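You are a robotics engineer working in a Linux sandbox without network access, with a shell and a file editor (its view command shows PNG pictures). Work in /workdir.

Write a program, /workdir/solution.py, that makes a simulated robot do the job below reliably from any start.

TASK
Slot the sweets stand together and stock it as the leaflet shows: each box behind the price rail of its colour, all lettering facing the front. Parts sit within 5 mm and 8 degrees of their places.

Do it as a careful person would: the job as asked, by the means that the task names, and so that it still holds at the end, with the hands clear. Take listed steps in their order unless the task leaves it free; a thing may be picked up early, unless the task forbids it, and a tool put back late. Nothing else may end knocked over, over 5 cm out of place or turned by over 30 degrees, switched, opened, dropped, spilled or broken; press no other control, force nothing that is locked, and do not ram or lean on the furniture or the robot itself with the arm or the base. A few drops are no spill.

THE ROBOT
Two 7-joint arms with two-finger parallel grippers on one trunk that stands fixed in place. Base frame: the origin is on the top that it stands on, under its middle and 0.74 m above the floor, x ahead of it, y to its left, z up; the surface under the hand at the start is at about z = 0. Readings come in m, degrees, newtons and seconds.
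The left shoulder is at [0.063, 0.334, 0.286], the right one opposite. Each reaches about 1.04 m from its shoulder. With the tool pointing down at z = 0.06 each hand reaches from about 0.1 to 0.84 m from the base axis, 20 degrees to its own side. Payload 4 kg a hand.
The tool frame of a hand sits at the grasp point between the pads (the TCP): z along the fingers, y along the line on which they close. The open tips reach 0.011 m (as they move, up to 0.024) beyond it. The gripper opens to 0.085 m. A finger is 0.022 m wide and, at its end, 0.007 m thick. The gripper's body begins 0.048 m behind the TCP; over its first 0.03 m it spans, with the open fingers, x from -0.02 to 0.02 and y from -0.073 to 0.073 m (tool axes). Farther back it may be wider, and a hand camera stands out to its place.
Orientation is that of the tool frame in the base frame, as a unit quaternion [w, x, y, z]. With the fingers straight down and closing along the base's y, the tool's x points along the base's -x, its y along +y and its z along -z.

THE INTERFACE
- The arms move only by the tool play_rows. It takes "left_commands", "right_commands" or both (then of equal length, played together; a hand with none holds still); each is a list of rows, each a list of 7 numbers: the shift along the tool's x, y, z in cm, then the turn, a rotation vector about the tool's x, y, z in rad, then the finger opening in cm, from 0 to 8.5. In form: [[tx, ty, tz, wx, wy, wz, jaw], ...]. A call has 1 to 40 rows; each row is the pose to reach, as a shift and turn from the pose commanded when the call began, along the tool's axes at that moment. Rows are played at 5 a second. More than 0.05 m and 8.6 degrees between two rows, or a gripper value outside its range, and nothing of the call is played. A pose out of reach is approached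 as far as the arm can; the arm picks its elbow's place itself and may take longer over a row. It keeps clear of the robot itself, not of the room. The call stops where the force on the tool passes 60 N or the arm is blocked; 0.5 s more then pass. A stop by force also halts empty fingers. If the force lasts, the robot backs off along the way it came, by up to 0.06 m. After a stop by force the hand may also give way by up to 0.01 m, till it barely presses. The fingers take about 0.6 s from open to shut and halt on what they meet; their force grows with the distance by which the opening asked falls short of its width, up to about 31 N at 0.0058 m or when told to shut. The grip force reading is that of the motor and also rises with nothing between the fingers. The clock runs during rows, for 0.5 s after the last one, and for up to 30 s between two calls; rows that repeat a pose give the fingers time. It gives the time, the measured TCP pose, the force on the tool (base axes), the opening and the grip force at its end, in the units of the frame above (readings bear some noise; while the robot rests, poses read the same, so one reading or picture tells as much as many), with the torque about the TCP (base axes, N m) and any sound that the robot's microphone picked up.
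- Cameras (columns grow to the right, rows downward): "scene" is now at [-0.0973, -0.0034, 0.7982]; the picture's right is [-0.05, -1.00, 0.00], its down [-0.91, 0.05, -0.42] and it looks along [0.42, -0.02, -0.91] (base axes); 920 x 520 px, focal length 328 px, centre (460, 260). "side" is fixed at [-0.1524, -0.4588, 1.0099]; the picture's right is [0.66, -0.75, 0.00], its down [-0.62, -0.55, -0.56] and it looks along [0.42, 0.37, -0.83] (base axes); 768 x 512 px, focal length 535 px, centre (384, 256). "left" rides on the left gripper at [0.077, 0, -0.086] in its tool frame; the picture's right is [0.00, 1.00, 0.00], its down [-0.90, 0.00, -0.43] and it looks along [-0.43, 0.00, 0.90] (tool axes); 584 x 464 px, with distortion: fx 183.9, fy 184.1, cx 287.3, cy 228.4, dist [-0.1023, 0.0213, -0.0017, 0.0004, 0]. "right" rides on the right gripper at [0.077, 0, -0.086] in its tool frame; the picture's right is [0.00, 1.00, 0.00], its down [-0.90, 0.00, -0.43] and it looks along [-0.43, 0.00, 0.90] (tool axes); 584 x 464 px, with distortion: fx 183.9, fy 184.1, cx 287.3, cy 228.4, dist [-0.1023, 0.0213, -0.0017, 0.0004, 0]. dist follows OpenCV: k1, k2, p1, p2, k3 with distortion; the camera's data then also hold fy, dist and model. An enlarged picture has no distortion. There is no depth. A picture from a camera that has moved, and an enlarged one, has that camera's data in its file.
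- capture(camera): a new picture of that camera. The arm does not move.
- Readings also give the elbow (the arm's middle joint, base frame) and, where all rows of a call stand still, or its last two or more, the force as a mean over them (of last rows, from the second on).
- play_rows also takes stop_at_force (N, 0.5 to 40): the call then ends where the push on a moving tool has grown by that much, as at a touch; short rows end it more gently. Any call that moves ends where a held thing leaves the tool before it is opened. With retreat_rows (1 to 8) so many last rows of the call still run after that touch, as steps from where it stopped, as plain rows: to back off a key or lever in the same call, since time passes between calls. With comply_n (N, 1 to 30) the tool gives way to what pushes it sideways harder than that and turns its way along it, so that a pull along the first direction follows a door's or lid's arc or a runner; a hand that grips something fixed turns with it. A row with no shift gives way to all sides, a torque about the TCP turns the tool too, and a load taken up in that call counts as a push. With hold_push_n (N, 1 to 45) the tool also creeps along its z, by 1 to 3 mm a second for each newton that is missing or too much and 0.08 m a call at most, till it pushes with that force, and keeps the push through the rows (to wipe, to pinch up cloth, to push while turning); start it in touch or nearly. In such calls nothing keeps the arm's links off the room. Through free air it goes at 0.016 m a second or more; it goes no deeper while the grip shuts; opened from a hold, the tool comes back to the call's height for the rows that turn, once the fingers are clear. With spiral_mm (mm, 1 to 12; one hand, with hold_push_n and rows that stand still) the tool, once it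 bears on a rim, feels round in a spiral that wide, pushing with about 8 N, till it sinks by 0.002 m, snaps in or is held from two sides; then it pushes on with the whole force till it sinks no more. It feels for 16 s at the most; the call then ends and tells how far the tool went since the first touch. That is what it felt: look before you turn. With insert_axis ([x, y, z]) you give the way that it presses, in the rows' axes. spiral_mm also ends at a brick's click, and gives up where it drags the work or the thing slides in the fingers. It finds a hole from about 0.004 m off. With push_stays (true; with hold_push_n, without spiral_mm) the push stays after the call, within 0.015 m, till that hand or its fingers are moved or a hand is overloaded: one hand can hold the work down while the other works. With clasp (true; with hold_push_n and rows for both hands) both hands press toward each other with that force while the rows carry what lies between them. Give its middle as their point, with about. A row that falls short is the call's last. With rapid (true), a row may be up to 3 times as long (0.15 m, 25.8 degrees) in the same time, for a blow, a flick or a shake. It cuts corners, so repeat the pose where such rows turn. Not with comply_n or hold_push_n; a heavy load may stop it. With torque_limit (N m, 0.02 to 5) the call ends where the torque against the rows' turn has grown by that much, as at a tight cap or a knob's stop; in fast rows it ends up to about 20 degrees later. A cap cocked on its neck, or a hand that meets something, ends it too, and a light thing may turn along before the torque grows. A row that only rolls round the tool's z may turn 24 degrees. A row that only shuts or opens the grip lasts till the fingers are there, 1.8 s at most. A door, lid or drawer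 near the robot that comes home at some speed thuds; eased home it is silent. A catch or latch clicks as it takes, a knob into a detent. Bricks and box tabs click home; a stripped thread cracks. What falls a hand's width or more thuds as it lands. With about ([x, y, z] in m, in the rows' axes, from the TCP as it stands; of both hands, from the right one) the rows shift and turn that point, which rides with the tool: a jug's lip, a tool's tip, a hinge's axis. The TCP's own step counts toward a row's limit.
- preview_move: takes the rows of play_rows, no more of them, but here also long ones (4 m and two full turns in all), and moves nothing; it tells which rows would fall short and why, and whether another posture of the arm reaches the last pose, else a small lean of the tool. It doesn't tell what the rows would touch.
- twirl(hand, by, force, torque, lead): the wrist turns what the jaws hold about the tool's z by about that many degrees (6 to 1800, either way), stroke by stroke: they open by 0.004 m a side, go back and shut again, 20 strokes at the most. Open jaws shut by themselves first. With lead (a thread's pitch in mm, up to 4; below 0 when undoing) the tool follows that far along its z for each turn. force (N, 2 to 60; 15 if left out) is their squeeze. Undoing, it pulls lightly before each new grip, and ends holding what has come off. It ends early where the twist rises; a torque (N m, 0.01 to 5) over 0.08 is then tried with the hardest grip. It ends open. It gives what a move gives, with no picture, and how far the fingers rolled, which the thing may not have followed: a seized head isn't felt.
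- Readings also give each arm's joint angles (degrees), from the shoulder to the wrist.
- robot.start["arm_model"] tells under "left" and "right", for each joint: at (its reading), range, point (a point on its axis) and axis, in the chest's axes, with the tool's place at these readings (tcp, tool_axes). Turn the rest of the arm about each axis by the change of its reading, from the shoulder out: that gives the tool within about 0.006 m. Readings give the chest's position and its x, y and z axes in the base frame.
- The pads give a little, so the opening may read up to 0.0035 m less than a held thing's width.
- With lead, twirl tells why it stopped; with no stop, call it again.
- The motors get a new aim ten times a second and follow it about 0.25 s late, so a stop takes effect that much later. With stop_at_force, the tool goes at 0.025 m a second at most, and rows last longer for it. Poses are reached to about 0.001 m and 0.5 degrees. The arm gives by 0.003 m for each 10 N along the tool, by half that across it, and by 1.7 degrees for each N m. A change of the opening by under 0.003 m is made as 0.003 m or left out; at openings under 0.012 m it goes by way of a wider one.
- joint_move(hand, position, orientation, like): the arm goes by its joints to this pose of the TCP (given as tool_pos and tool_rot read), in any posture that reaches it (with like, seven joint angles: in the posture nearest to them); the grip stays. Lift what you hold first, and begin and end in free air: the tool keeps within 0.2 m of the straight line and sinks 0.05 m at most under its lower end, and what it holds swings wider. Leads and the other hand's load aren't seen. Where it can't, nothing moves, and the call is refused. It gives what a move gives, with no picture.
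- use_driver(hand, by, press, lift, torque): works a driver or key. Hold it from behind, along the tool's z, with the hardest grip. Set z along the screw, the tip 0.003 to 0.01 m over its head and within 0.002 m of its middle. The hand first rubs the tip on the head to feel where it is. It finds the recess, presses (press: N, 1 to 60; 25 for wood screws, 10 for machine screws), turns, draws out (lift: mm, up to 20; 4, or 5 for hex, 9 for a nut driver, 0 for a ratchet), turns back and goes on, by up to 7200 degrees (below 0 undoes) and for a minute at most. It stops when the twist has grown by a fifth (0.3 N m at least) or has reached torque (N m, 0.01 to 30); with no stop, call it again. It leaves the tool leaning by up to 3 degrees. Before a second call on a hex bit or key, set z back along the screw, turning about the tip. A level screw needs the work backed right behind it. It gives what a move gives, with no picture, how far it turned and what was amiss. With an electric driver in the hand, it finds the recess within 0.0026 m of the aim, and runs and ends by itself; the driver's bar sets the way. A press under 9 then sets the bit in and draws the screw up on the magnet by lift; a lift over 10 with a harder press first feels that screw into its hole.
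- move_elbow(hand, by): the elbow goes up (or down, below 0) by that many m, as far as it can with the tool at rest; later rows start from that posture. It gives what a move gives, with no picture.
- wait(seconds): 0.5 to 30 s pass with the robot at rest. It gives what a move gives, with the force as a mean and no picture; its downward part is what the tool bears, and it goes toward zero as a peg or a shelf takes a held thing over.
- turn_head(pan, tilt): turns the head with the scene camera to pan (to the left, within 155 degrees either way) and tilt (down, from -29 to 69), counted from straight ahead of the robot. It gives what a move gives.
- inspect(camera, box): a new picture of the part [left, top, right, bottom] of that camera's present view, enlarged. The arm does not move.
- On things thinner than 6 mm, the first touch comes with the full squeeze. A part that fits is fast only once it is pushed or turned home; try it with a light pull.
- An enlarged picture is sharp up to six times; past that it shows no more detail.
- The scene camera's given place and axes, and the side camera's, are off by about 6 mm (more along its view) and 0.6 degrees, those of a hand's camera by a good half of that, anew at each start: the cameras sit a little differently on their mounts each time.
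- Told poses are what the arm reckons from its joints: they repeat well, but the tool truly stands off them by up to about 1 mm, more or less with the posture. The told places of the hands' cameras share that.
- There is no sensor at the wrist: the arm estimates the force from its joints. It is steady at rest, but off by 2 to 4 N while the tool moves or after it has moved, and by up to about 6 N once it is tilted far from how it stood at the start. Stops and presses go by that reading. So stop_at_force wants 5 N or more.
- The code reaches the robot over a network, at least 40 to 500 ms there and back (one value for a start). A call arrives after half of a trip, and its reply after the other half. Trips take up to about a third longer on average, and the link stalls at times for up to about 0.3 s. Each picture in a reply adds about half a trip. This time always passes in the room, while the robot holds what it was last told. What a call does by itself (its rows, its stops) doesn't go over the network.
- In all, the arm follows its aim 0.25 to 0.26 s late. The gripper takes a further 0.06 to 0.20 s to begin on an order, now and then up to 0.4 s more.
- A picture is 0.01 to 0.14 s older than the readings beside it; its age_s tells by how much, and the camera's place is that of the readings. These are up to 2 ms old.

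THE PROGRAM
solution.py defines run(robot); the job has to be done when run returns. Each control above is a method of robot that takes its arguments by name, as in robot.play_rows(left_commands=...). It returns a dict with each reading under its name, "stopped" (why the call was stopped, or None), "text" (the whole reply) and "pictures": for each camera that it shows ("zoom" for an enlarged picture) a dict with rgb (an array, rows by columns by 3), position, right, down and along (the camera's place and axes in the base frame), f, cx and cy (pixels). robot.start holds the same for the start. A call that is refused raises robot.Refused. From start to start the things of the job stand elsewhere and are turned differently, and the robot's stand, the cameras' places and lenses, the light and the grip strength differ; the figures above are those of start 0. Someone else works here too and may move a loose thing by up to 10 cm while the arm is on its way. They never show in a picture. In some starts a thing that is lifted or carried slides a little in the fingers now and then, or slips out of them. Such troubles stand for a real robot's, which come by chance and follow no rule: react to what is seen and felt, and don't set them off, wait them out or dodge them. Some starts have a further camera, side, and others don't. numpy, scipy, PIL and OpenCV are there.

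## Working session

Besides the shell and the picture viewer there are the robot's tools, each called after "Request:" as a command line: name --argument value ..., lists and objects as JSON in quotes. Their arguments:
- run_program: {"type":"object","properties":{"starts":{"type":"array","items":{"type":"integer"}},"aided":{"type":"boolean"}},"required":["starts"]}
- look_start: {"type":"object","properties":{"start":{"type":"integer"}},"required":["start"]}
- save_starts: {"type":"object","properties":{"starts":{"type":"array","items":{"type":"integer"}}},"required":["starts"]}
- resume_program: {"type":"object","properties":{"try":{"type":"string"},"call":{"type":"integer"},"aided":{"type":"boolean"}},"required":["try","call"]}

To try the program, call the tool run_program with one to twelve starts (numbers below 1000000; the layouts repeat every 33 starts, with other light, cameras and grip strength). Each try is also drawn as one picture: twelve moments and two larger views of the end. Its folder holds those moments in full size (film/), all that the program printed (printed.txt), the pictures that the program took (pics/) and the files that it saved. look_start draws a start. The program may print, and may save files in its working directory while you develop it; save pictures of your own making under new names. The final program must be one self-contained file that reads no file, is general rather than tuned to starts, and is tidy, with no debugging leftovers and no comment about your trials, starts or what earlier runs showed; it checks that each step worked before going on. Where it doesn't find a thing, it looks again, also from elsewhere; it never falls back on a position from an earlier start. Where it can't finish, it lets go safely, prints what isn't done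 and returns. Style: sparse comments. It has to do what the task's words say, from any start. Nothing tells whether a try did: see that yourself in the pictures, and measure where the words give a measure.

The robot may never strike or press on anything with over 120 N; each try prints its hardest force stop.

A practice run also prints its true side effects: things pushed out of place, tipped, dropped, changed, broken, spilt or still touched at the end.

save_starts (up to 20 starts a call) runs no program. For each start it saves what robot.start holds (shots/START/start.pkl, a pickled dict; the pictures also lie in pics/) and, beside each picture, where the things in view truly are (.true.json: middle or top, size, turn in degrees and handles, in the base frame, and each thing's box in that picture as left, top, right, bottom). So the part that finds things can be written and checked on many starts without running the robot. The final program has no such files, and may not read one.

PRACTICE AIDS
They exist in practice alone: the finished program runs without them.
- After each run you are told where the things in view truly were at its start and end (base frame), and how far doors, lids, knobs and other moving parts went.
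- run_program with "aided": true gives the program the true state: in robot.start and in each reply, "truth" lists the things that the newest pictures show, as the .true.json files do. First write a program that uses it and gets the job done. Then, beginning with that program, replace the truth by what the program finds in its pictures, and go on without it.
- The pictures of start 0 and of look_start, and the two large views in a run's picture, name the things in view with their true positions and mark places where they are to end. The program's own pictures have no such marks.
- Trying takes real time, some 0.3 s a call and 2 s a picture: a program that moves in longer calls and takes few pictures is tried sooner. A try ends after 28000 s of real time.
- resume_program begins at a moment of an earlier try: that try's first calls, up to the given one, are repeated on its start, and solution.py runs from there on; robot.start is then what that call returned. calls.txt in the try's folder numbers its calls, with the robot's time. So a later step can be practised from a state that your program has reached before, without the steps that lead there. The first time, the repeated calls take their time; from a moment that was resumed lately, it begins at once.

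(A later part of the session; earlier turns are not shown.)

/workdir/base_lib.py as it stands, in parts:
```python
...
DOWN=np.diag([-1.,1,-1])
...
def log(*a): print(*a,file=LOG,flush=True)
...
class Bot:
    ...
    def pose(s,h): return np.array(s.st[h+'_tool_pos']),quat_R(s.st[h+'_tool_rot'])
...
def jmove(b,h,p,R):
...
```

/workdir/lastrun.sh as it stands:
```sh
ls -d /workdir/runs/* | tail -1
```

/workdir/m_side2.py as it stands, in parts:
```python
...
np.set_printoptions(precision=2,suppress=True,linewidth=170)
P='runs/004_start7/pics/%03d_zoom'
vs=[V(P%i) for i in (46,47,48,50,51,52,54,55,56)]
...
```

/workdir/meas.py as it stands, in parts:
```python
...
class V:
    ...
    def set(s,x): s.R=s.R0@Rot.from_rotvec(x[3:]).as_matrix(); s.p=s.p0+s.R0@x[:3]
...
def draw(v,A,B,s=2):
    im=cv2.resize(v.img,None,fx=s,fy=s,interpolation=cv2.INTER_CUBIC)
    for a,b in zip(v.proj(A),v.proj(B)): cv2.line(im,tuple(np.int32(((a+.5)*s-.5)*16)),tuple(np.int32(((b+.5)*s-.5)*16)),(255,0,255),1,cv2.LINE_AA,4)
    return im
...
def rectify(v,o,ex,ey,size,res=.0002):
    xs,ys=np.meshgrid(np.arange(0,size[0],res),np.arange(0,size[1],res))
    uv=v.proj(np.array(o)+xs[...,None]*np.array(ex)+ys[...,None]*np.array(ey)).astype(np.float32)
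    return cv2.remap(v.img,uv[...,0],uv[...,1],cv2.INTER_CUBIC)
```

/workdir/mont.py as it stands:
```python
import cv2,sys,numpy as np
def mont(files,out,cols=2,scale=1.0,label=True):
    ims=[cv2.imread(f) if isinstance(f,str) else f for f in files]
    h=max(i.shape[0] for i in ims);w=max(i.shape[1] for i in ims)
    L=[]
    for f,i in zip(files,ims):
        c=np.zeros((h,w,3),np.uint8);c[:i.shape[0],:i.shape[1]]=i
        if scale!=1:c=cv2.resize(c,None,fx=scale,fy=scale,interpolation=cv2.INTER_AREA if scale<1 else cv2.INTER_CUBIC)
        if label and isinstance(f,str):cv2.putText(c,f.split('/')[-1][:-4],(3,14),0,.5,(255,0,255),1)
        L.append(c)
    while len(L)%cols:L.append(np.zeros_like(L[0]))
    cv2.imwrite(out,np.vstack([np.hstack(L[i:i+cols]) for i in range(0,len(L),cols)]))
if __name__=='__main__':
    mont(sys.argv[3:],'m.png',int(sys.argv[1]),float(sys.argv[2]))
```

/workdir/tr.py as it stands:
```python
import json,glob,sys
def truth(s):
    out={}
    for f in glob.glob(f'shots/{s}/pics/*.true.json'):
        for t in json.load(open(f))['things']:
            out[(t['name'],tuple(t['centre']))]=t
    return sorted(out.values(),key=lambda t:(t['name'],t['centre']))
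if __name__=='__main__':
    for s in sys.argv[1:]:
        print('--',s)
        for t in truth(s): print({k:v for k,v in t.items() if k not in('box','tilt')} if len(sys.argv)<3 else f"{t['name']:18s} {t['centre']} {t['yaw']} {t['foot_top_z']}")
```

```bash
cd /workdir; R=$(sh lastrun.sh); echo $R; ls $R/pics/*.png | xargs -n1 basename | tr '\n' ' '; grep -v inspect $R/log.txt | tail -n +18 | sed 's/ q \[.*\] / /; s/wall [0-9.]* //' | paste - - | cut -c1-210
```

```text
/workdir/runs/005_start7
000_left.png 000_right.png 000_scene.png 000_side.png 003_zoom.png 006_zoom.png 008_zoom.png 011_zoom.png 013_zoom.png 015_zoom.png 018_zoom.png 026_zoom.png 029_zoom.png 033_zoom.png 036_zoom.png 040_zoom.png 042_zoom.png 046_zoom.png 050_zoom.png 054_right.png 059_right.png 060_zoom.png 061_zoom.png 062_zoom.png 063_zoom.png 064_zoom.png 076_zoom.png 080_right.png 085_right.png 086_zoom.png 087_zoom.png 088_zoom.png 100_zoom.png 104_right.png 109_right.png 110_zoom.png 111_zoom.png 112_zoom.png    err [ 1.1  0.9 -0.3] [-0.34  0.11  0.11] F [0.3, 2.1, 1.4] 0.085 0.0	17 joint_move {'hand': 'left', 'position': [0.42, 0.09840089382889511, 0.38479618257901327], 'orientation': [0.4377655297485443, 0.5553029
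   [ 0.5 -0.  -0.1]	18 joint_move {'hand': 'right', 'position': [0.42, -0.2, 0.25], 'orientation': [0.0, 0.7009092642998509, 0.7132504491541816, 0.0], 'like': [17.2, 13.7, -3.0, 101.8, 0.8, 64.5, 70.5]} t 36.0 
   [ 0.2  0.2 -0.6]	19 play_rows {} t 36.9 None
   err [0.1 0.2 0.6] [ 0.24 -0.08 -0.08] F [-0.3, -1.6, -0.3] 0.085 0.0	20 wait {'seconds': 0.6} t 38.1 None
22 play_rows {} t 39.4 None	   err [ 0.1 -0.3 -0.4] [ 0.24 -0.08 -0.08] F [-0.3, -1.5, -0.2] 0.0562 0.0
23 wait {'seconds': 0.6} t 40.6 None	25 play_rows {} t 42.0 None
   err [-0.2  0.9 -0.4] [-0.32 -0.16 -0.08] F [0.3, -1.5, -0.8] 0.0402 0.0	26 wait {'seconds': 0.6} t 43.1 None
28 play_rows {} t 44.4 None	   err [ 0.  -0.2  0. ] [ 0.24  0.24 -0.08] F [-0.2, -0.5, -1.0] 0.0242 0.1
29 wait {'seconds': 0.6} t 45.6 None	31 play_rows {} t 47.0 None
   err [ 0.  -0.7  0. ] [-0.24  0.08  0.16] F [-0.3, -0.7, -0.7] 0.0 30.4	32 wait {'seconds': 0.6} t 48.1 None
34 play_rows {} t 51.2 None	   err [-0.3  0.2  0.4] [ 0.23 -0.11 -0.  ] F [0.4, -0.5, -0.5] 0.0 29.7
36 play_rows {} t 52.5 None	   err [-0.3  0.2 -0.1] [-0.34 -0.23  0.11] F [-0.7, -1.8, -0.1] 0.085 0.0
37 wait {'seconds': 0.6} t 53.6 None	39 play_rows {} t 56.5 None
   err [0.2 0.  0.4] [0.25 0.07 0.11] F [-1.1, -0.5, -1.5] 0.0246 0.0	40 play_rows {} t 57.8 None
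   err [-0.2 -0.7 -1.2] [ 0.25  0.23 -0.13] F [-0.4, -1.2, -0.4] 0.0246 0.1	41 play_rows {} t 58.6 None
   err [-0.1  0.5 -0.1] [-0.32  0.17 -0.13] F [-0.9, -1.4, -0.4] 0.0246 0.1	43 play_rows {'stop_at_force': 10} t 61.2 stopped in row 2 (right hand): the force on the tool changed by as much as was asked; the co
   err [ 1.3  0.1 14.5] [-0.5  -0.31 -0.13] F [-1.3, 0.8, 1.2] 0.0246 0.1	44 play_rows {} t 62.5 None
   err [ 1.4 -0.1 14.4] [-0.48  0.18  0.27] F [-5.4, -0.8, 28.7] 0.0082 39.2	45 capture {'camera': 'right'} t None None
46 play_rows {} t 63.5 None	   err [ -1.6  -1.1 -14.2] [ 0.71 -0.43  0.03] F [2.1, -2.0, -0.7] 0.0082 39.6
47 play_rows {} t 65.3 None	   err [-0.1  0.8  0. ] [ 0.42  0.39 -0.21] F [-1.4, -1.1, -1.5] 0.0082 39.6
48 play_rows {} t 68.0 None	   err [ 0.2 -0.8 -2.2] [-0.23  0.23  0.23] F [-0.7, -1.4, -1.7] 0.0082 39.8
49 capture {'camera': 'right'} t None None	55 play_rows {} t 71.5 None
   err [-0.8 -0.4  0.7] [ 0.07 -0.41 -0.46] F [-0.6, 0.1, -1.7] 0.0082 40.3	56 play_rows {} t 73.2 None
   err [-0.9 -0.3 -0.3] [-0.01 -0.16  0.11] F [-1.0, -1.5, -0.3] 0.0082 39.6	57 play_rows {} t 73.9 None
   err [0.3 0.  0.6] [-0.06  0.57  0.11] F [-1.9, -1.4, -1.3] 0.0082 38.8	58 play_rows {'stop_at_force': 10} t 75.6 stopped in row 1 (right hand): the force on the tool changed by as much as was asked; the comm
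   err [-0.2  0.7 14.6] [-0.31  0.5   0.11] F [-3.2, -1.5, -0.5] 0.0082 40.1	59 play_rows {} t 76.5 None
   err [ 0.8  0.  -0.1] [ 0.15 -0.49  0.  ] F [-0.9, -1.1, -0.6] 0.0246 0.1	60 play_rows {} t 77.9 None
   err [-0.4 -0.6 -0.1] [-0.09 -0.24  0.11] F [-0.7, -1.9, -1.4] 0.0246 0.1	61 play_rows {} t 78.9 None
   err [0.2 0.3 0.4] [0.25 0.23 0.11] F [-0.4, -2.0, -1.2] 0.0246 0.0	62 play_rows {} t 80.2 None
   err [ 0.7 -0.3 -0.2] [-0.17 -0.16  0.03] F [0.0, -1.1, -0.4] 0.0246 0.0	63 play_rows {} t 81.0 None
   err [-0.3  0.2  0.3] [0.26 0.4  0.03] F [-0.7, -2.0, -0.8] 0.0246 0.1	65 play_rows {'stop_at_force': 10} t 83.6 None
   err [-0.6 -0.7 -0.2] [-0.25 -0.07 -0.46] F [-1.4, -1.1, -0.1] 0.0246 0.1	66 play_rows {} t 84.9 None
   err [-0.3 -0.3 -0.2] [-0.07  0.25  0.19] F [-2.4, -1.0, 0.3] 0.0047 37.5	67 capture {'camera': 'right'} t None None
68 play_rows {} t 86.3 None	   err [0.7 1.1 0.2] [ 0.07 -0.25  0.19] F [-0.5, -0.9, -2.0] 0.0047 37.5
69 play_rows {} t 88.2 None	   err [-1.  -1.8 -0.4] [ 0.   0.  -0.3] F [-0.8, -0.5, -1.2] 0.0047 37.5
70 play_rows {} t 90.9 None	   err [-0.2  0.6  0.9] [0.11 0.   0.46] F [-1.6, -1.5, -1.9] 0.0047 37.2
71 capture {'camera': 'right'} t None None	75 play_rows {} t 94.0 None
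   err [-1.4 -0.1 -0.4] [-0.08 -0.08 -0.62] F [-0.6, 0.2, -0.4] 0.0047 37.3	76 play_rows {} t 95.8 None
   err [ 1.   0.8 -0.5] [-0.17 -0.16  0.03] F [-0.5, -0.5, -0.5] 0.0047 37.5	77 play_rows {} t 96.5 None
   err [ 0.  -0.7  0.6] [ 0.4  -0.1   0.51] F [-0.8, -0.2, -1.2] 0.0047 37.5	78 play_rows {'stop_at_force': 10} t 98.3 None
   err [-0.3  0.4  0. ] [-0.15  0.33  0.03] F [-0.9, -1.4, -1.0] 0.0047 37.4	79 play_rows {} t 99.4 None
   err [0. 0. 0.] [0. 0. 0.] F [-0.9, -1.4, -0.8] 0.0242 0.0	80 play_rows {} t 101.3 None
   err [-0.9  0.1  0.2] [-0.08 -0.08 -0.37] F [-0.2, -1.2, -1.0] 0.0242 0.0	81 play_rows {} t 102.1 None
   err [-0.2  0.  -0.2] [-0.09 -0.24  0.19] F [0.5, -1.7, -0.2] 0.0242 0.0	82 play_rows {} t 103.7 None
   err [-0.2  0.7 -0.5] [0.25 0.07 0.11] F [0.4, -1.7, 0.3] 0.0242 0.0	83 play_rows {} t 104.4 None
   err [-0.5 -0.5  0.7] [-0.16  0.01 -0.46] F [-0.4, -1.6, -0.9] 0.0242 0.0	85 play_rows {'stop_at_force': 10} t 107.1 None
   err [0.3 0.3 0.2] [-0.16  0.01  0.11] F [0.5, -1.3, -0.1] 0.0242 0.1	86 play_rows {} t 108.3 None
   err [-0.1  0.1  0.1] [0.25 0.07 0.11] F [-0.5, -1.2, -0.2] 0.0039 35.7	87 capture {'camera': 'right'} t None None
88 play_rows {} t 109.6 None	   err [-0.3  0.1 -0.4] [ 0.32 -0.01  0.11] F [-0.1, -0.8, -1.7] 0.0039 35.7
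89 play_rows {} t 111.5 None	   err [ 0.5  1.1 -0.2] [-0.16  0.01  0.11] F [0.4, -0.8, 0.0] 0.0039 35.8
90 play_rows {} t 114.2 None	   err [ 1.4  0.4 -0.6] [-0.34  0.11 -0.23] F [-1.3, -1.2, -1.2] 0.0039 36.1
91 capture {'camera': 'right'} t None None	95 play_rows {} t 117.3 None
   err [-0.1 -0.8 -1.3] [0.25 0.23 0.11] F [0.2, 0.3, -1.1] 0.0039 36.3	96 play_rows {} t 119.1 None
   err [1.1 0.1 0.6] [ 0.23 -0.41  0.11] F [-0.8, -0.3, -0.7] 0.0039 36.2	97 play_rows {} t 119.8 None
   err [-0.2  0.1  0.6] [-0.49  0.02 -0.46] F [0.6, -0.4, 0.3] 0.0039 36.1	98 play_rows {'stop_at_force': 10} t 121.6 None
   err [-0.3 -0.1 -0.1] [0.25 0.23 0.11] F [-0.8, -0.8, 1.6] 0.0039 35.8	99 play_rows {} t 123.2 None
   err [ 0.1  0.  -0.1] [-0.16  0.01  0.  ] F [-0.5, -0.5, 1.0] 0.0242 0.0	100 play_rows {} t 125.1 None
   err [-0.7 -0.4 -0.2] [ 0.16 -0.01  0.11] F [-1.0, 0.2, -2.1] 0.0242 0.0	
```

```bash
cd /workdir; P=runs/005_start7/pics; grep stopped runs/005*/log.txt; python3 mont.py 3 1 $P/0{26,29,36,40,42,46,54,80}_*.png $P/104_right.png; cp m.png m1.png;  python3 mont.py 3 1 $P/0{59,60,61,62,63,64,86,87}_*.png $P/111_zoom.png 
```

```text
43 play_rows {'stop_at_force': 10} wall 3.1 t 61.2 stopped in row 2 (right hand): the force on the tool changed by as much as was asked; the commanded pose now lies on the row's line, as far along as the tool got
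58 play_rows {'stop_at_force': 10} wall 3.7 t 75.6 stopped in row 1 (right hand): the force on the tool changed by as much as was asked; the commanded pose now lies on the row's line, as far along as the tool got
```

View /workdir/m1.png

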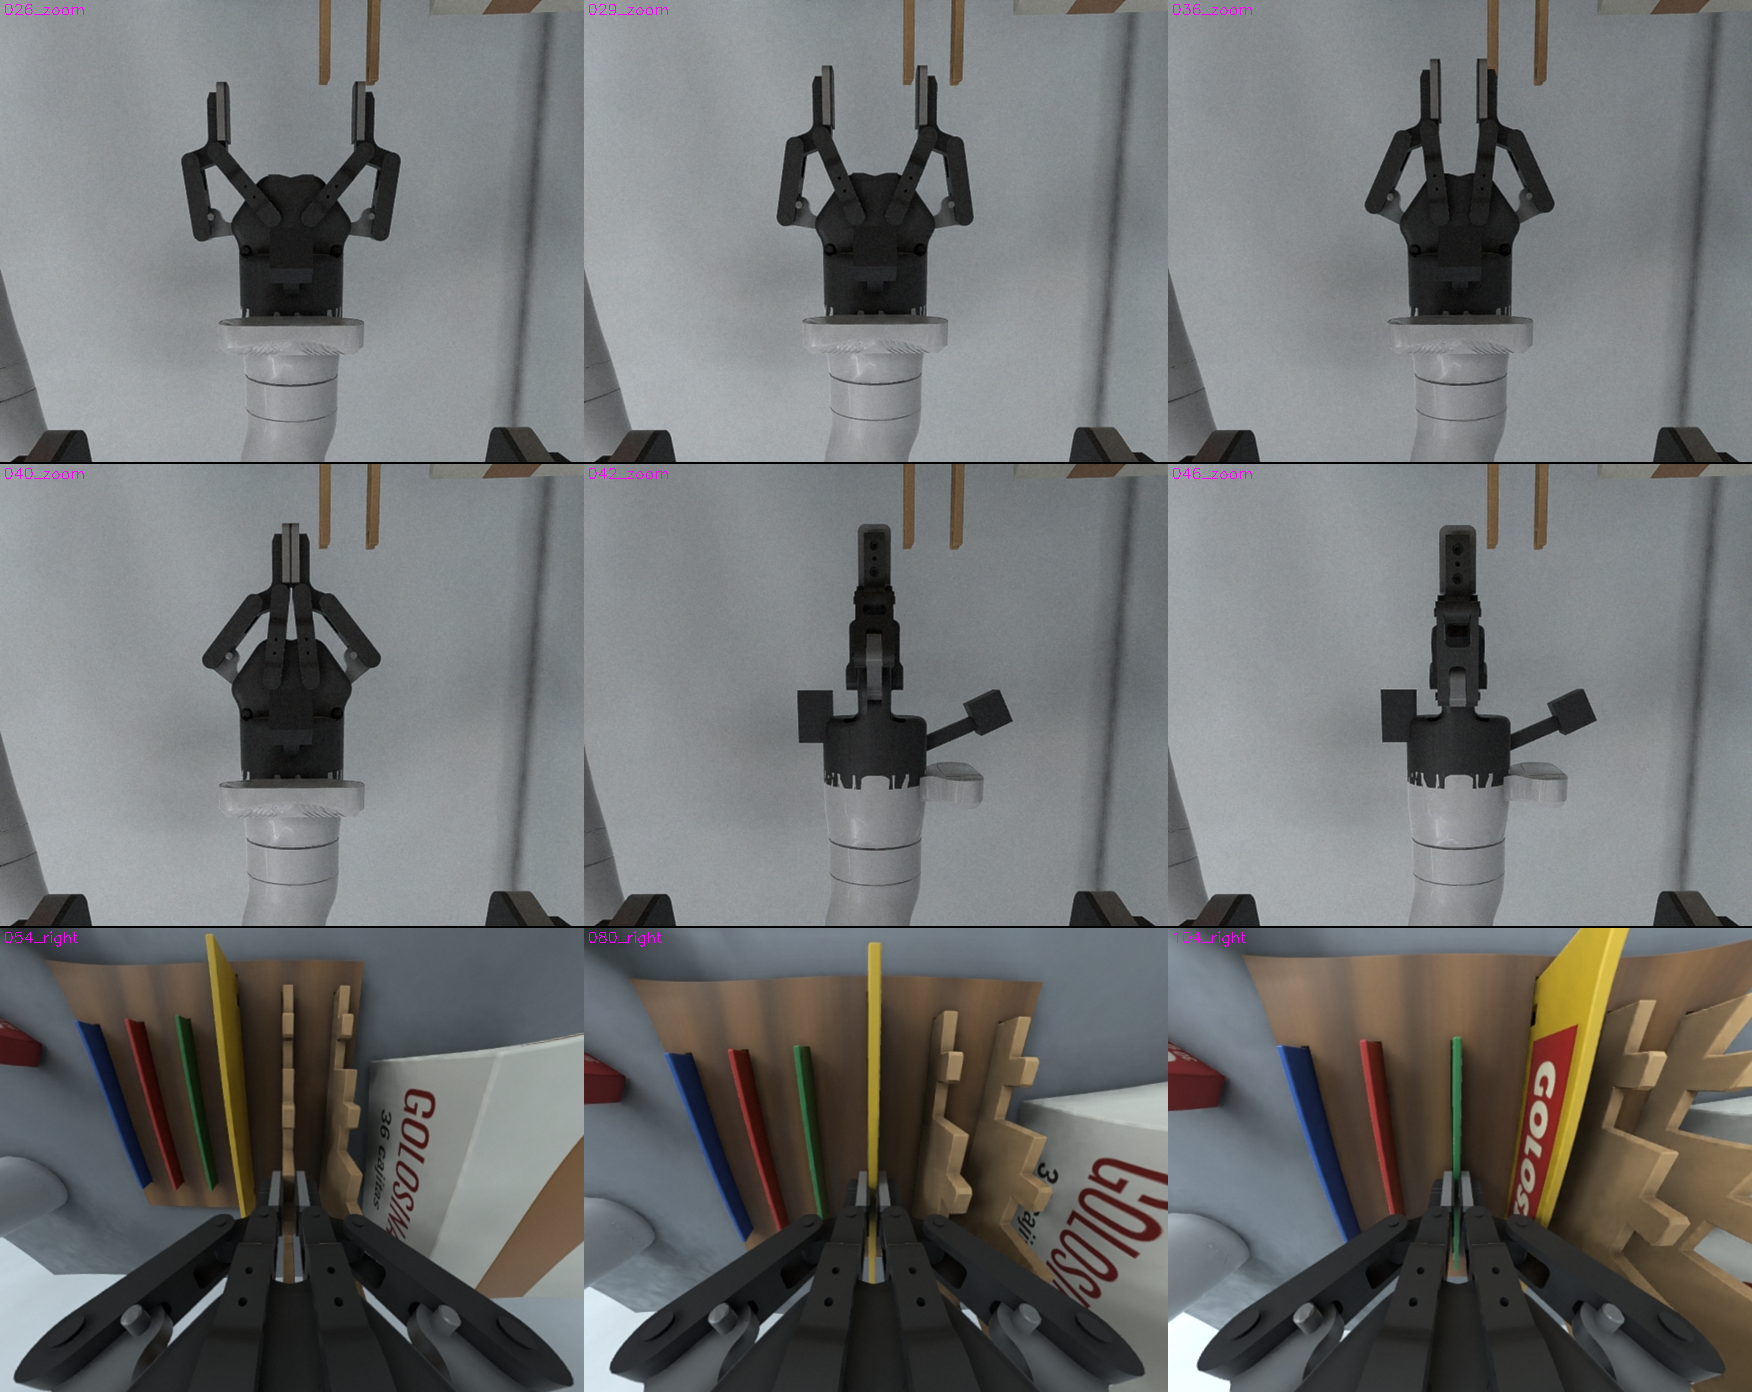

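View /workdir/m.png

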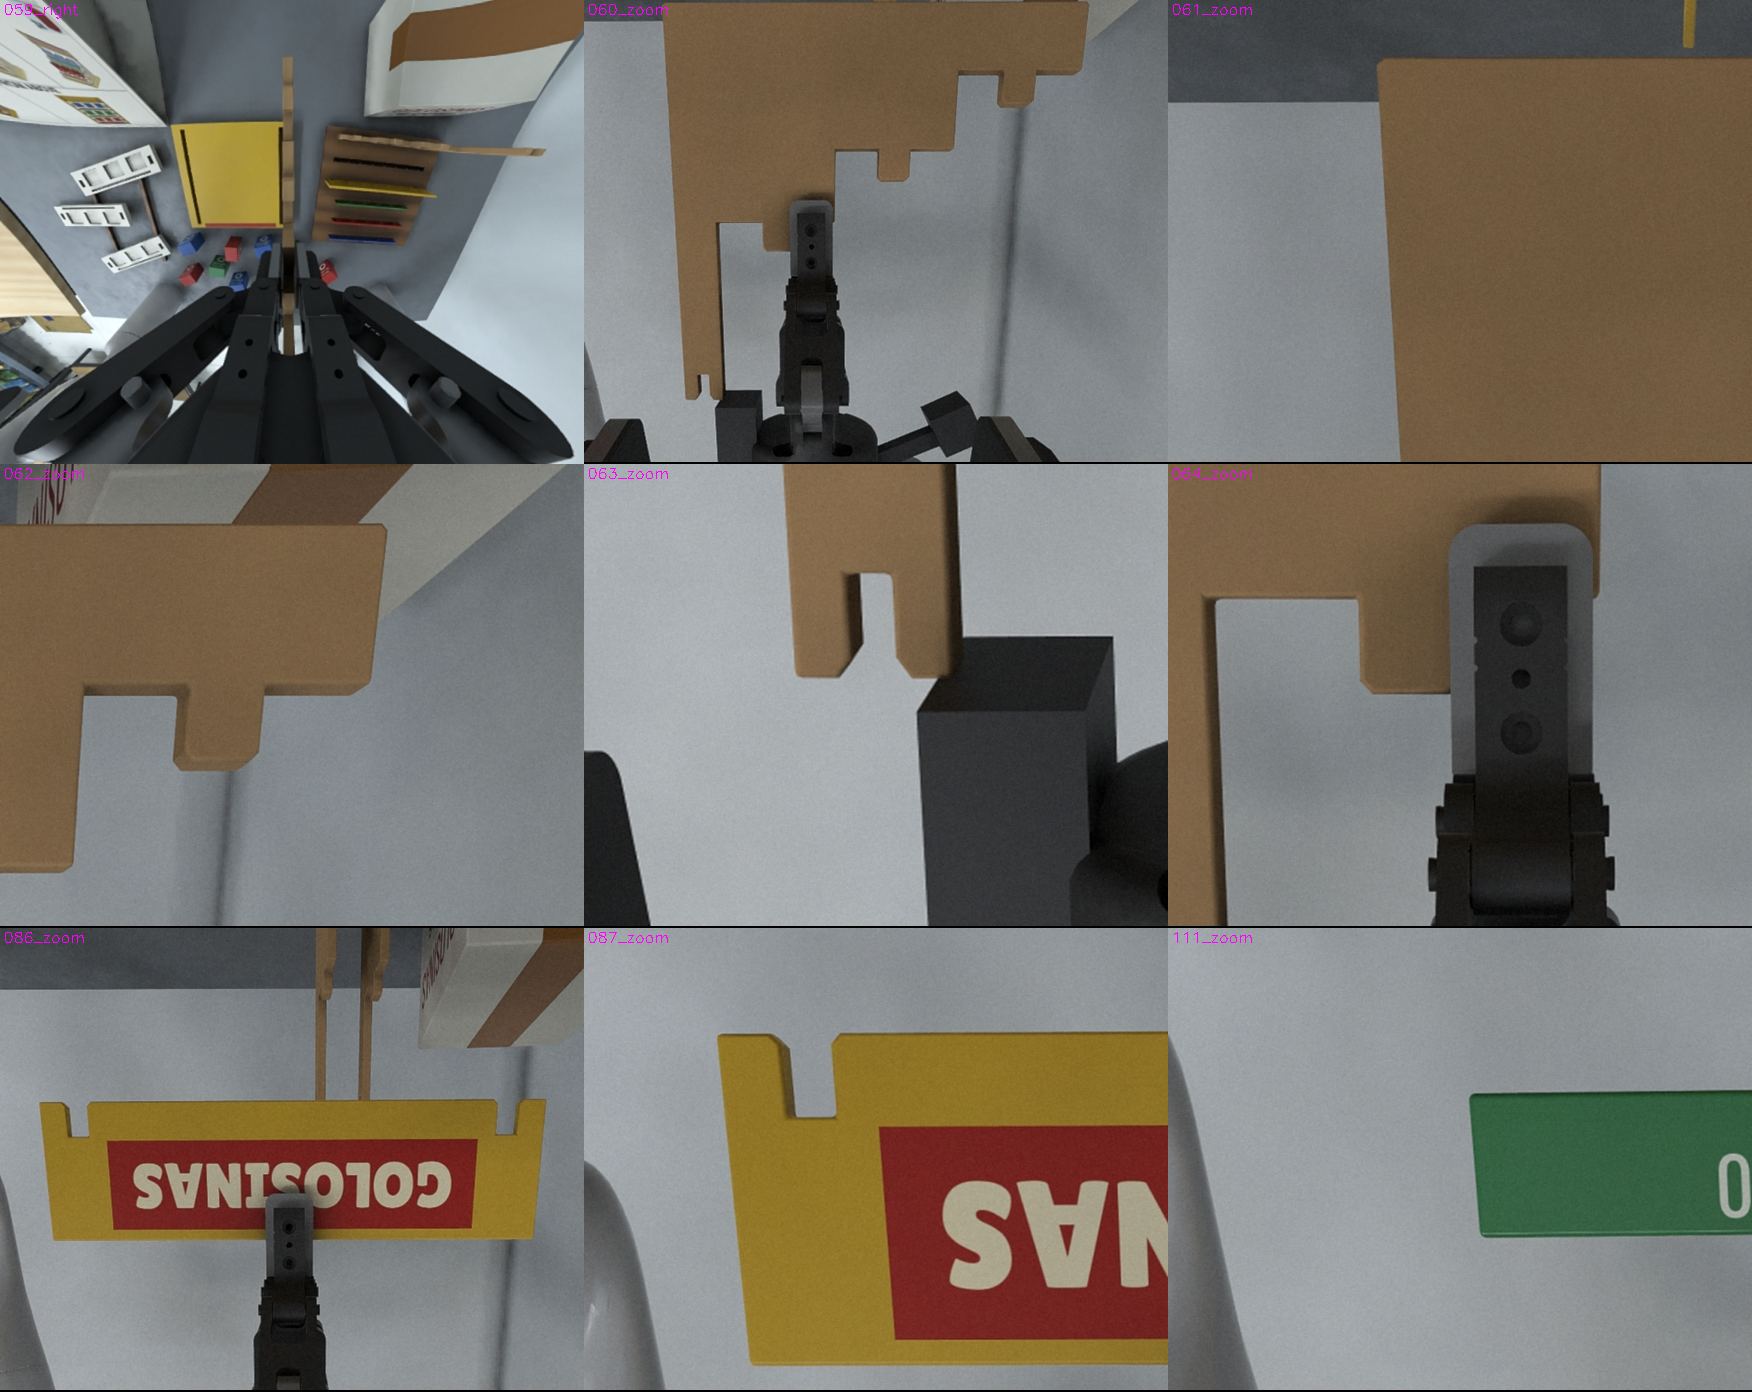

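```bash
cd /workdir; cat > m_hand.py <<'E'
from meas import *
from mont import mont
np.set_printoptions(precision=2,suppress=True,linewidth=170)
R5='runs/005_start7/'
xb=pickle.load(open('xb.pkl','rb'))
pngs=sorted(glob.glob(R5+'pics/*.png'))[4:]; pk=sorted(glob.glob(R5+'*.pkl'))
ST={int(a.split('/')[-1][:3]):pickle.load(open(b,'rb'))['st'] for a,b in zip(pngs,pk)}
def tool(i):
    q=ST[i]['right_tool_rot']; return np.array(ST[i]['right_tool_pos']),Rot.from_quat([*q[1:],q[0]]).as_matrix()
def view(i):
    v=V(R5+'pics/%03d_zoom'%i); v.set(xb[:6]); return v
def grid(im,x0,y0,res,step=10):
    im=im.copy(); o=im.copy()
    for k in range(int(np.ceil(x0/step))*step,int(x0+im.shape[1]*res),step):
        u=int(round((k-x0)/res)); cv2.line(o,(u,0),(u,im.shape[0]),(0,255,255)); 
    for k in range(int(np.ceil(y0/step))*step,int(y0+im.shape[0]*res),step):
        u=int(round((k-y0)/res)); cv2.line(o,(0,u),(im.shape[1],u),(0,255,255)); 
    im=cv2.addWeighted(im,.75,o,.25,0)
    for k in range(int(np.ceil(x0/20))*20,int(x0+im.shape[1]*res),20): cv2.putText(im,str(k),(int((k-x0)/res),12),0,.4,(0,0,255))
    for k in range(int(np.ceil(y0/20))*20,int(y0+im.shape[0]*res),20): cv2.putText(im,str(k),(0,int((k-y0)/res)),0,.4,(0,0,255))
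    return im
if __name__=='__main__':
    ims=[]
    for i,ax in((26,1),(29,1),(33,1),(36,1),(40,1),(42,0)):
        p,R=tool(i); v=view(i); off=R[:,0]*.008 if ax==1 else 0
        im=rectify(v,p+off-R[:,ax]*.11-R[:,2]*.19,R[:,ax],R[:,2],(.22,.225),.0004)
        im=np.clip(255*(im/255.)**.6,0,255).astype(np.uint8)
        ims.append(grid(im,-110,-190,.4))
    mont(ims,'m.png',3)
E
python3 m_hand.py
```

```text
(no output)
```

View /workdir/m.png

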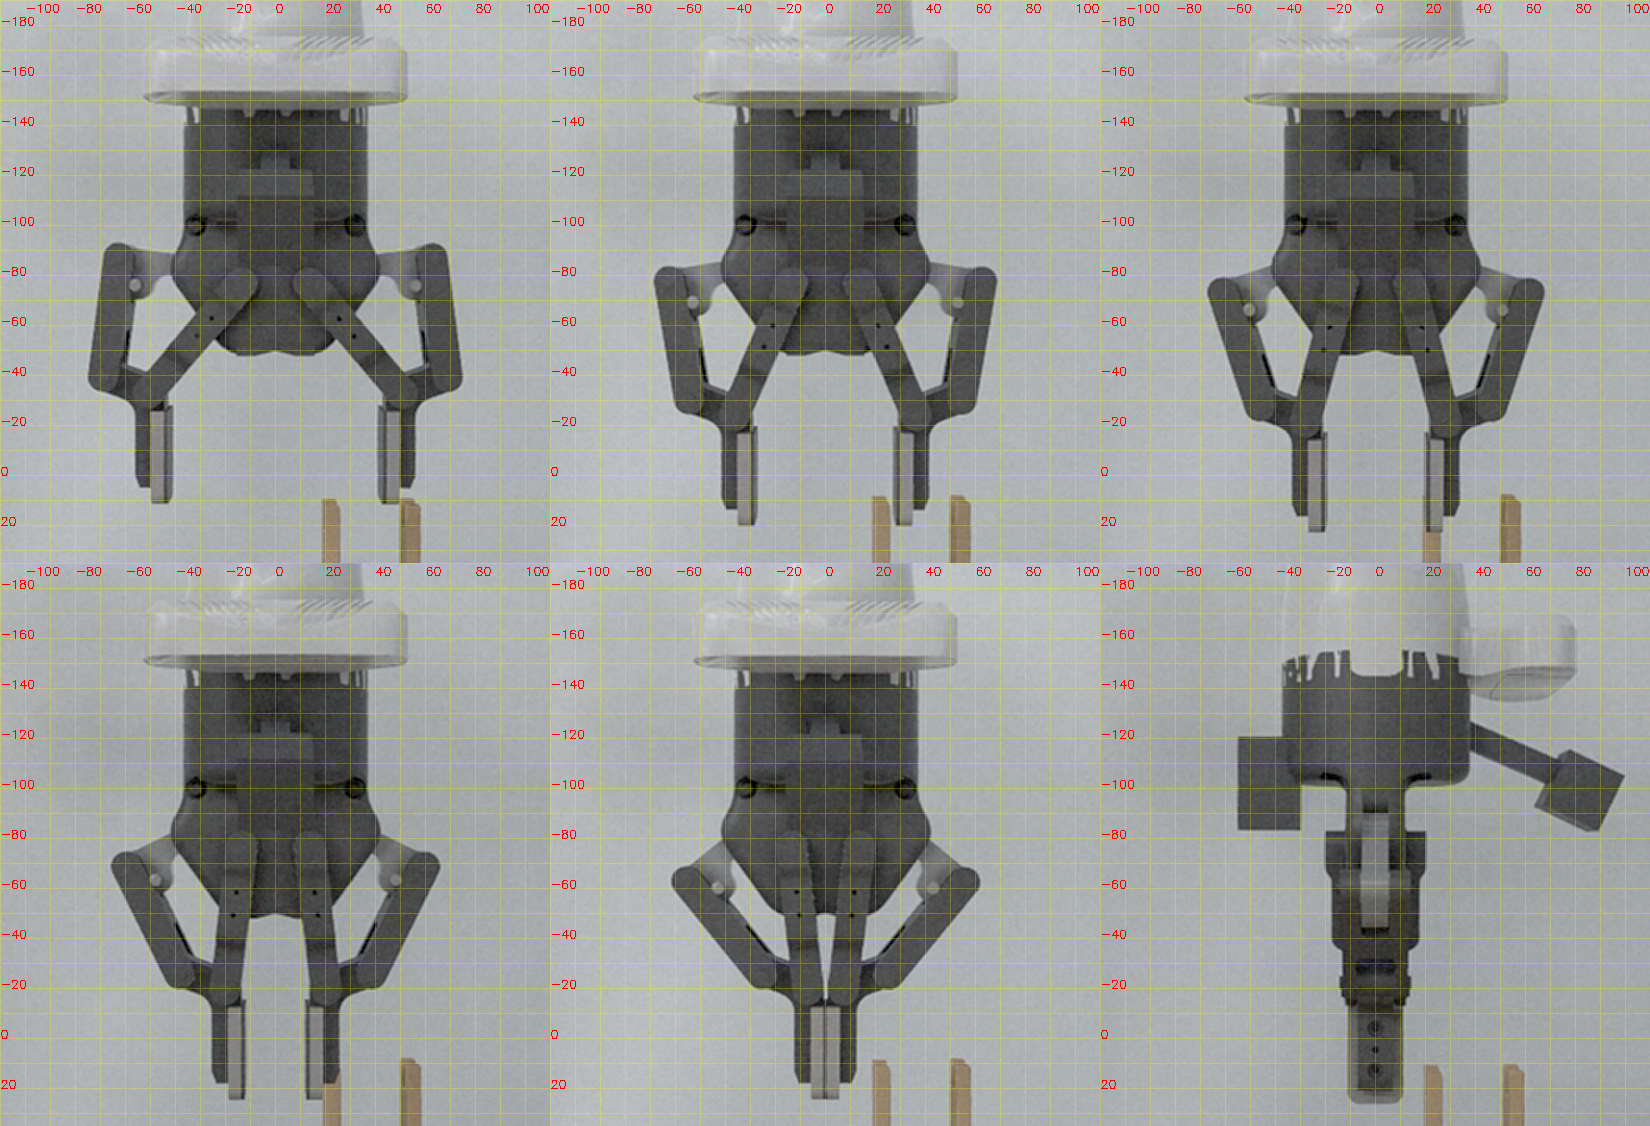

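```bash
cd /workdir; cat > m_side3.py <<'E'
from m_hand import *
def prof(x):
    e1,e2,e3,h1,h2,h3,t1,t2,t3,tw,th,nc,nw,nz=x
    P=[(-102,0),(-102,h1),(t1-tw,h1),(t1-tw,h1+th),(t1+tw,h1+th),(t1+tw,h1),(e1,h1),(e1,h2),(t2-tw,h2),(t2-tw,h2+th),(t2+tw,h2+th),(t2+tw,h2),(e2,h2),(e2,h3),(t3-tw,h3),(t3-tw,h3+th),(t3+tw,h3+th),(t3+tw,h3),(e3,h3),(e3,200),(nc-nw,200),(nc-nw,nz),(nc+nw,nz),(nc+nw,200),(102,200),(102,0)]
    return np.array(P)/1000
def sil(P,vs,T,t,half):
    # silhouette edges: per view choose the face whose edge lies outermost
    A=np.c_[P[:,0],0*P[:,0],P[:,1]];B=np.roll(A,-1,0); d=B-A; n=np.c_[-d[:,2],0*d[:,0],d[:,0]]
    c=(vs[0].p-t)@T; s=np.where(((c-A)*n).sum(1)>0,-1,1)*np.sign(c[1])
    A[:,1]=B[:,1]=s*half
    return A@T.T+t,B@T.T+t
vs=[view(i) for i in(60,61,62,63,64)]
p,R=tool(60); T0=np.c_[-R[:,0],R[:,1],-R[:,2]]; t0=p+T0@[-.03,0,-.1165]
def model(x):
    return sil(prof(x[6:]*1000),vs,T0@Rot.from_rotvec(x[3:6]).as_matrix(),t0+T0@x[:3],.0037)
x=np.r_[.002,0,0,0,0,0,np.array([-42,18,80,30,66,102,-72,-12,48,8,14,91,3,184])/1000]
A,B=model(x)
x=fit(vs[:1],model,x,Ls=(12,8,6,4),setcam=lambda x:0,prior=lambda x:np.r_[x[:3]/.003,x[3:6]/.01])
x=fit(vs,model,x,Ls=(8,6,4,3),setcam=lambda x:0,prior=lambda x:np.r_[x[:3]/.003,x[3:6]/.01]); print(x*1000)
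ims=[draw(vs[i],*model(x),1) for i in(0,2,3)]
T=T0@Rot.from_rotvec(x[3:6]).as_matrix();t=t0+T0@x[:3]; f=np.sign(((vs[0].p-t)@T)[1])*.004
vs=[view(i) for i in(86,87,88)]
p,R=tool(86); T0=np.c_[-R[:,0],R[:,1],-R[:,2]]; t0=p+T0@[0,0,-.066]
def model(x):
    a,h,nc,nw,nz,ra,r0,r1=x[6:]
    P=np.array([(-a,0),(-a,h),(a,h),(a,0),(nc+nw,0),(nc+nw,nz),(nc-nw,nz),(nc-nw,0),(-nc+nw,0),(-nc+nw,nz),(-nc-nw,nz),(-nc-nw,0)])
    T=T0@Rot.from_rotvec(x[3:6]).as_matrix();t=t0+T0@x[:3]
    A,B=sil(P,vs,T,t,.002); s=np.sign(((vs[0].p-t)@T)[1])*.0025
    Q=np.array([(-ra,s,r0),(ra,s,r0),(ra,s,r1),(-ra,s,r1)])@T.T+t
    return np.r_[A,Q],np.r_[B,np.roll(Q,1,0)]
x=np.r_[.002,0,0,0,0,0,np.array([115,62,98,4.7,15,85,17,57])/1000]
pr=lambda x:np.r_[x[:3]/.003,x[3:6]/.01,(x[8]-.098)*1e5]
x=fit(vs[:1],model,x,Ls=(12,8,6,4),setcam=lambda x:0,prior=pr)
x=fit(vs,model,x,Ls=(8,6,4,3),setcam=lambda x:0,prior=pr); print(x*1000)
ims+=[draw(vs[i],*model(x),1) for i in(0,1)]
ims.append(cv2.imread(R5+'pics/110_zoom.png'))
mont(ims,'m.png',3)
E
python3 m_side3.py
```

```text
median res 0.09354907945732578 296
median res 0.23715728424920773 504
[ -1.37  -1.22   1.27  -6.3    7.83   2.95 -41.96  18.    80.32  29.56  65.29 102.07 -72.18 -12.02  48.23   7.79  15.03  93.42   0.97 185.07]
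median res 0.07191155040859853 195
median res 0.21701661999188407 367
[ -1.32  -0.86   0.01  -2.61  -1.18  -1.38 114.79  61.81  98.     4.81  14.94  85.09  16.81  56.83]
```

View /workdir/m.png

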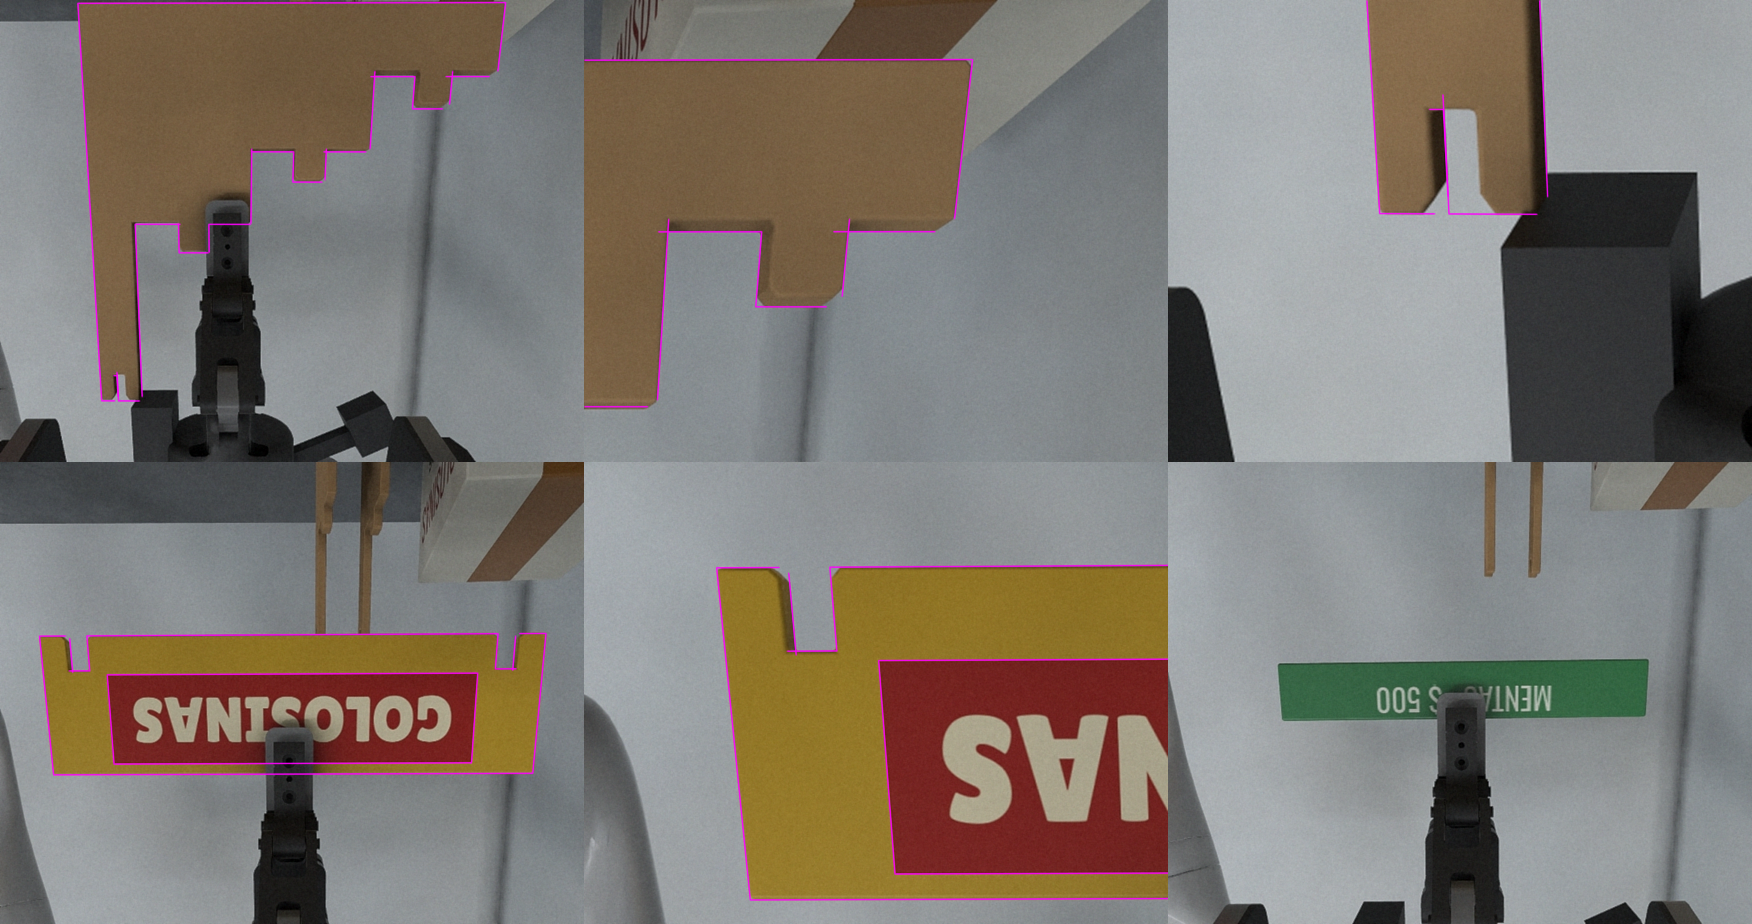

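```bash
cd /workdir
cat base_lib.py > solution.py; cat >> solution.py <<'E'
def run(robot):
    b=Bot(robot); h='left'
    jmove(b,h,[.42,.06,.2],DOWN)
    p0=np.array([.42,.06,.2]); cmd=np.zeros(6)
    def step(d,n=1,hold=0,tag='',**k):
        nonlocal cmd
        d=np.array(d,float); cmd=cmd+d
        rows=[[*(DOWN@d[:3]/10*(i+1)/n).tolist(),*(DOWN@np.radians(d[3:])*(i+1)/n).tolist(),8.5] for i in range(n)]
        r=robot.play_rows(left_commands=rows+rows[-1:]*hold,**k); b.st=r; show(tag)
    def show(tag):
        p,R=b.pose(h); m=np.r_[(p-p0)*1000,np.degrees(Rot.from_matrix(R@DOWN.T).as_rotvec())]
        log(tag,'cmd',cmd.round(2),'err',(m-cmd).round(2),b.st['left_joint angles'],b.st['left_ft_force'])
    np.set_printoptions(suppress=True,linewidth=200)
    show('start')
    for i in range(3): b.st=robot.wait(seconds=1); show('wait')
    for i in range(2): step([0]*6,tag='zero')
    for i in range(7): step([.3,0,0,0,0,0])
    for i in range(6): step([-.3,0,0,0,0,0])
    for i in range(7): step([0,0,0,0,0,.15])
    for i in range(6): step([0,0,0,0,0,-.15])
    for i in range(5): step([0,0,0,0,.15,0])
    for i in range(6): step([0,0,-4,0,0,0],n=2,tag='down')
    for i in range(2): step([0,0,-20,0,0,0],n=10,hold=5,tag='downhold')
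    for i in range(2): b.st=robot.wait(seconds=2); show('wait')
    for i in range(3): step([0,0,-5,0,0,0],n=3,stop_at_force=10,tag='force')
E
```

```text
(no output)
```

Request:
run_program --starts '[7]'

```text
start 7: the program ran to its end; ended at 54 s after 50 calls; force stops 0; side effects: none; picture: runs/006_start7/film.png
truly, at the start (base frame, m): stepped side middle [0.456, -0.251, 0.106], turned -94.0 degrees; stepped side middle [0.5, -0.253, 0.106], turned -94.0 degrees; white shelf middle [0.218, 0.369, 0.018], turned -70.0 degrees; red price rail middle [0.324, -0.243, 0.023], turned -94.0 degrees; toffee box middle [0.251, 0.08, 0.028], turned -4.0 degrees; toffee box middle [0.178, -0.157, 0.028], turned -46.0 degrees; toffee box middle [0.167, 0.21, 0.028], turned -68.0 degrees; white shelf middle [0.336, 0.445, 0.017], turned 93.0 degrees; green price rail middle [0.368, -0.245, 0.023], turned -94.0 degrees; mint box middle [0.242, -0.067, 0.028], turned -1.0 degrees; mint box middle [0.197, 0.125, 0.028], turned -101.0 degrees; mint box middle [0.192, -0.009, 0.028], turned -78.0 degrees; white shelf middle [0.441, 0.335, 0.018], turned -76.0 degrees; blue price rail middle [0.28, -0.24, 0.023], turned -94.0 degrees; gum box middle [0.264, 0.187, 0.028], turned -71.0 degrees; gum box middle [0.142, 0.08, 0.028], turned -81.0 degrees
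truly, at the end (base frame, m): stepped side middle [0.456, -0.251, 0.106], turned -94.0 degrees; stepped side middle [0.5, -0.253, 0.106], turned -94.0 degrees; white shelf middle [0.218, 0.369, 0.018], turned -70.0 degrees; red price rail middle [0.324, -0.243, 0.023], turned -94.0 degrees; toffee box middle [0.251, 0.08, 0.028], turned -4.0 degrees; toffee box middle [0.178, -0.157, 0.028], turned -46.0 degrees; toffee box middle [0.167, 0.21, 0.028], turned -68.0 degrees; white shelf middle [0.336, 0.445, 0.017], turned 93.0 degrees; green price rail middle [0.368, -0.245, 0.023], turned -94.0 degrees; mint box middle [0.242, -0.067, 0.028], turned -1.0 degrees; mint box middle [0.197, 0.125, 0.028], turned -101.0 degrees; mint box middle [0.192, -0.009, 0.028], turned -78.0 degrees; white shelf middle [0.441, 0.335, 0.018], turned -76.0 degrees; blue price rail middle [0.28, -0.24, 0.023], turned -94.0 degrees; gum box middle [0.264, 0.187, 0.028], turned -71.0 degrees; gum box middle [0.142, 0.08, 0.028], turned -81.0 degrees
```

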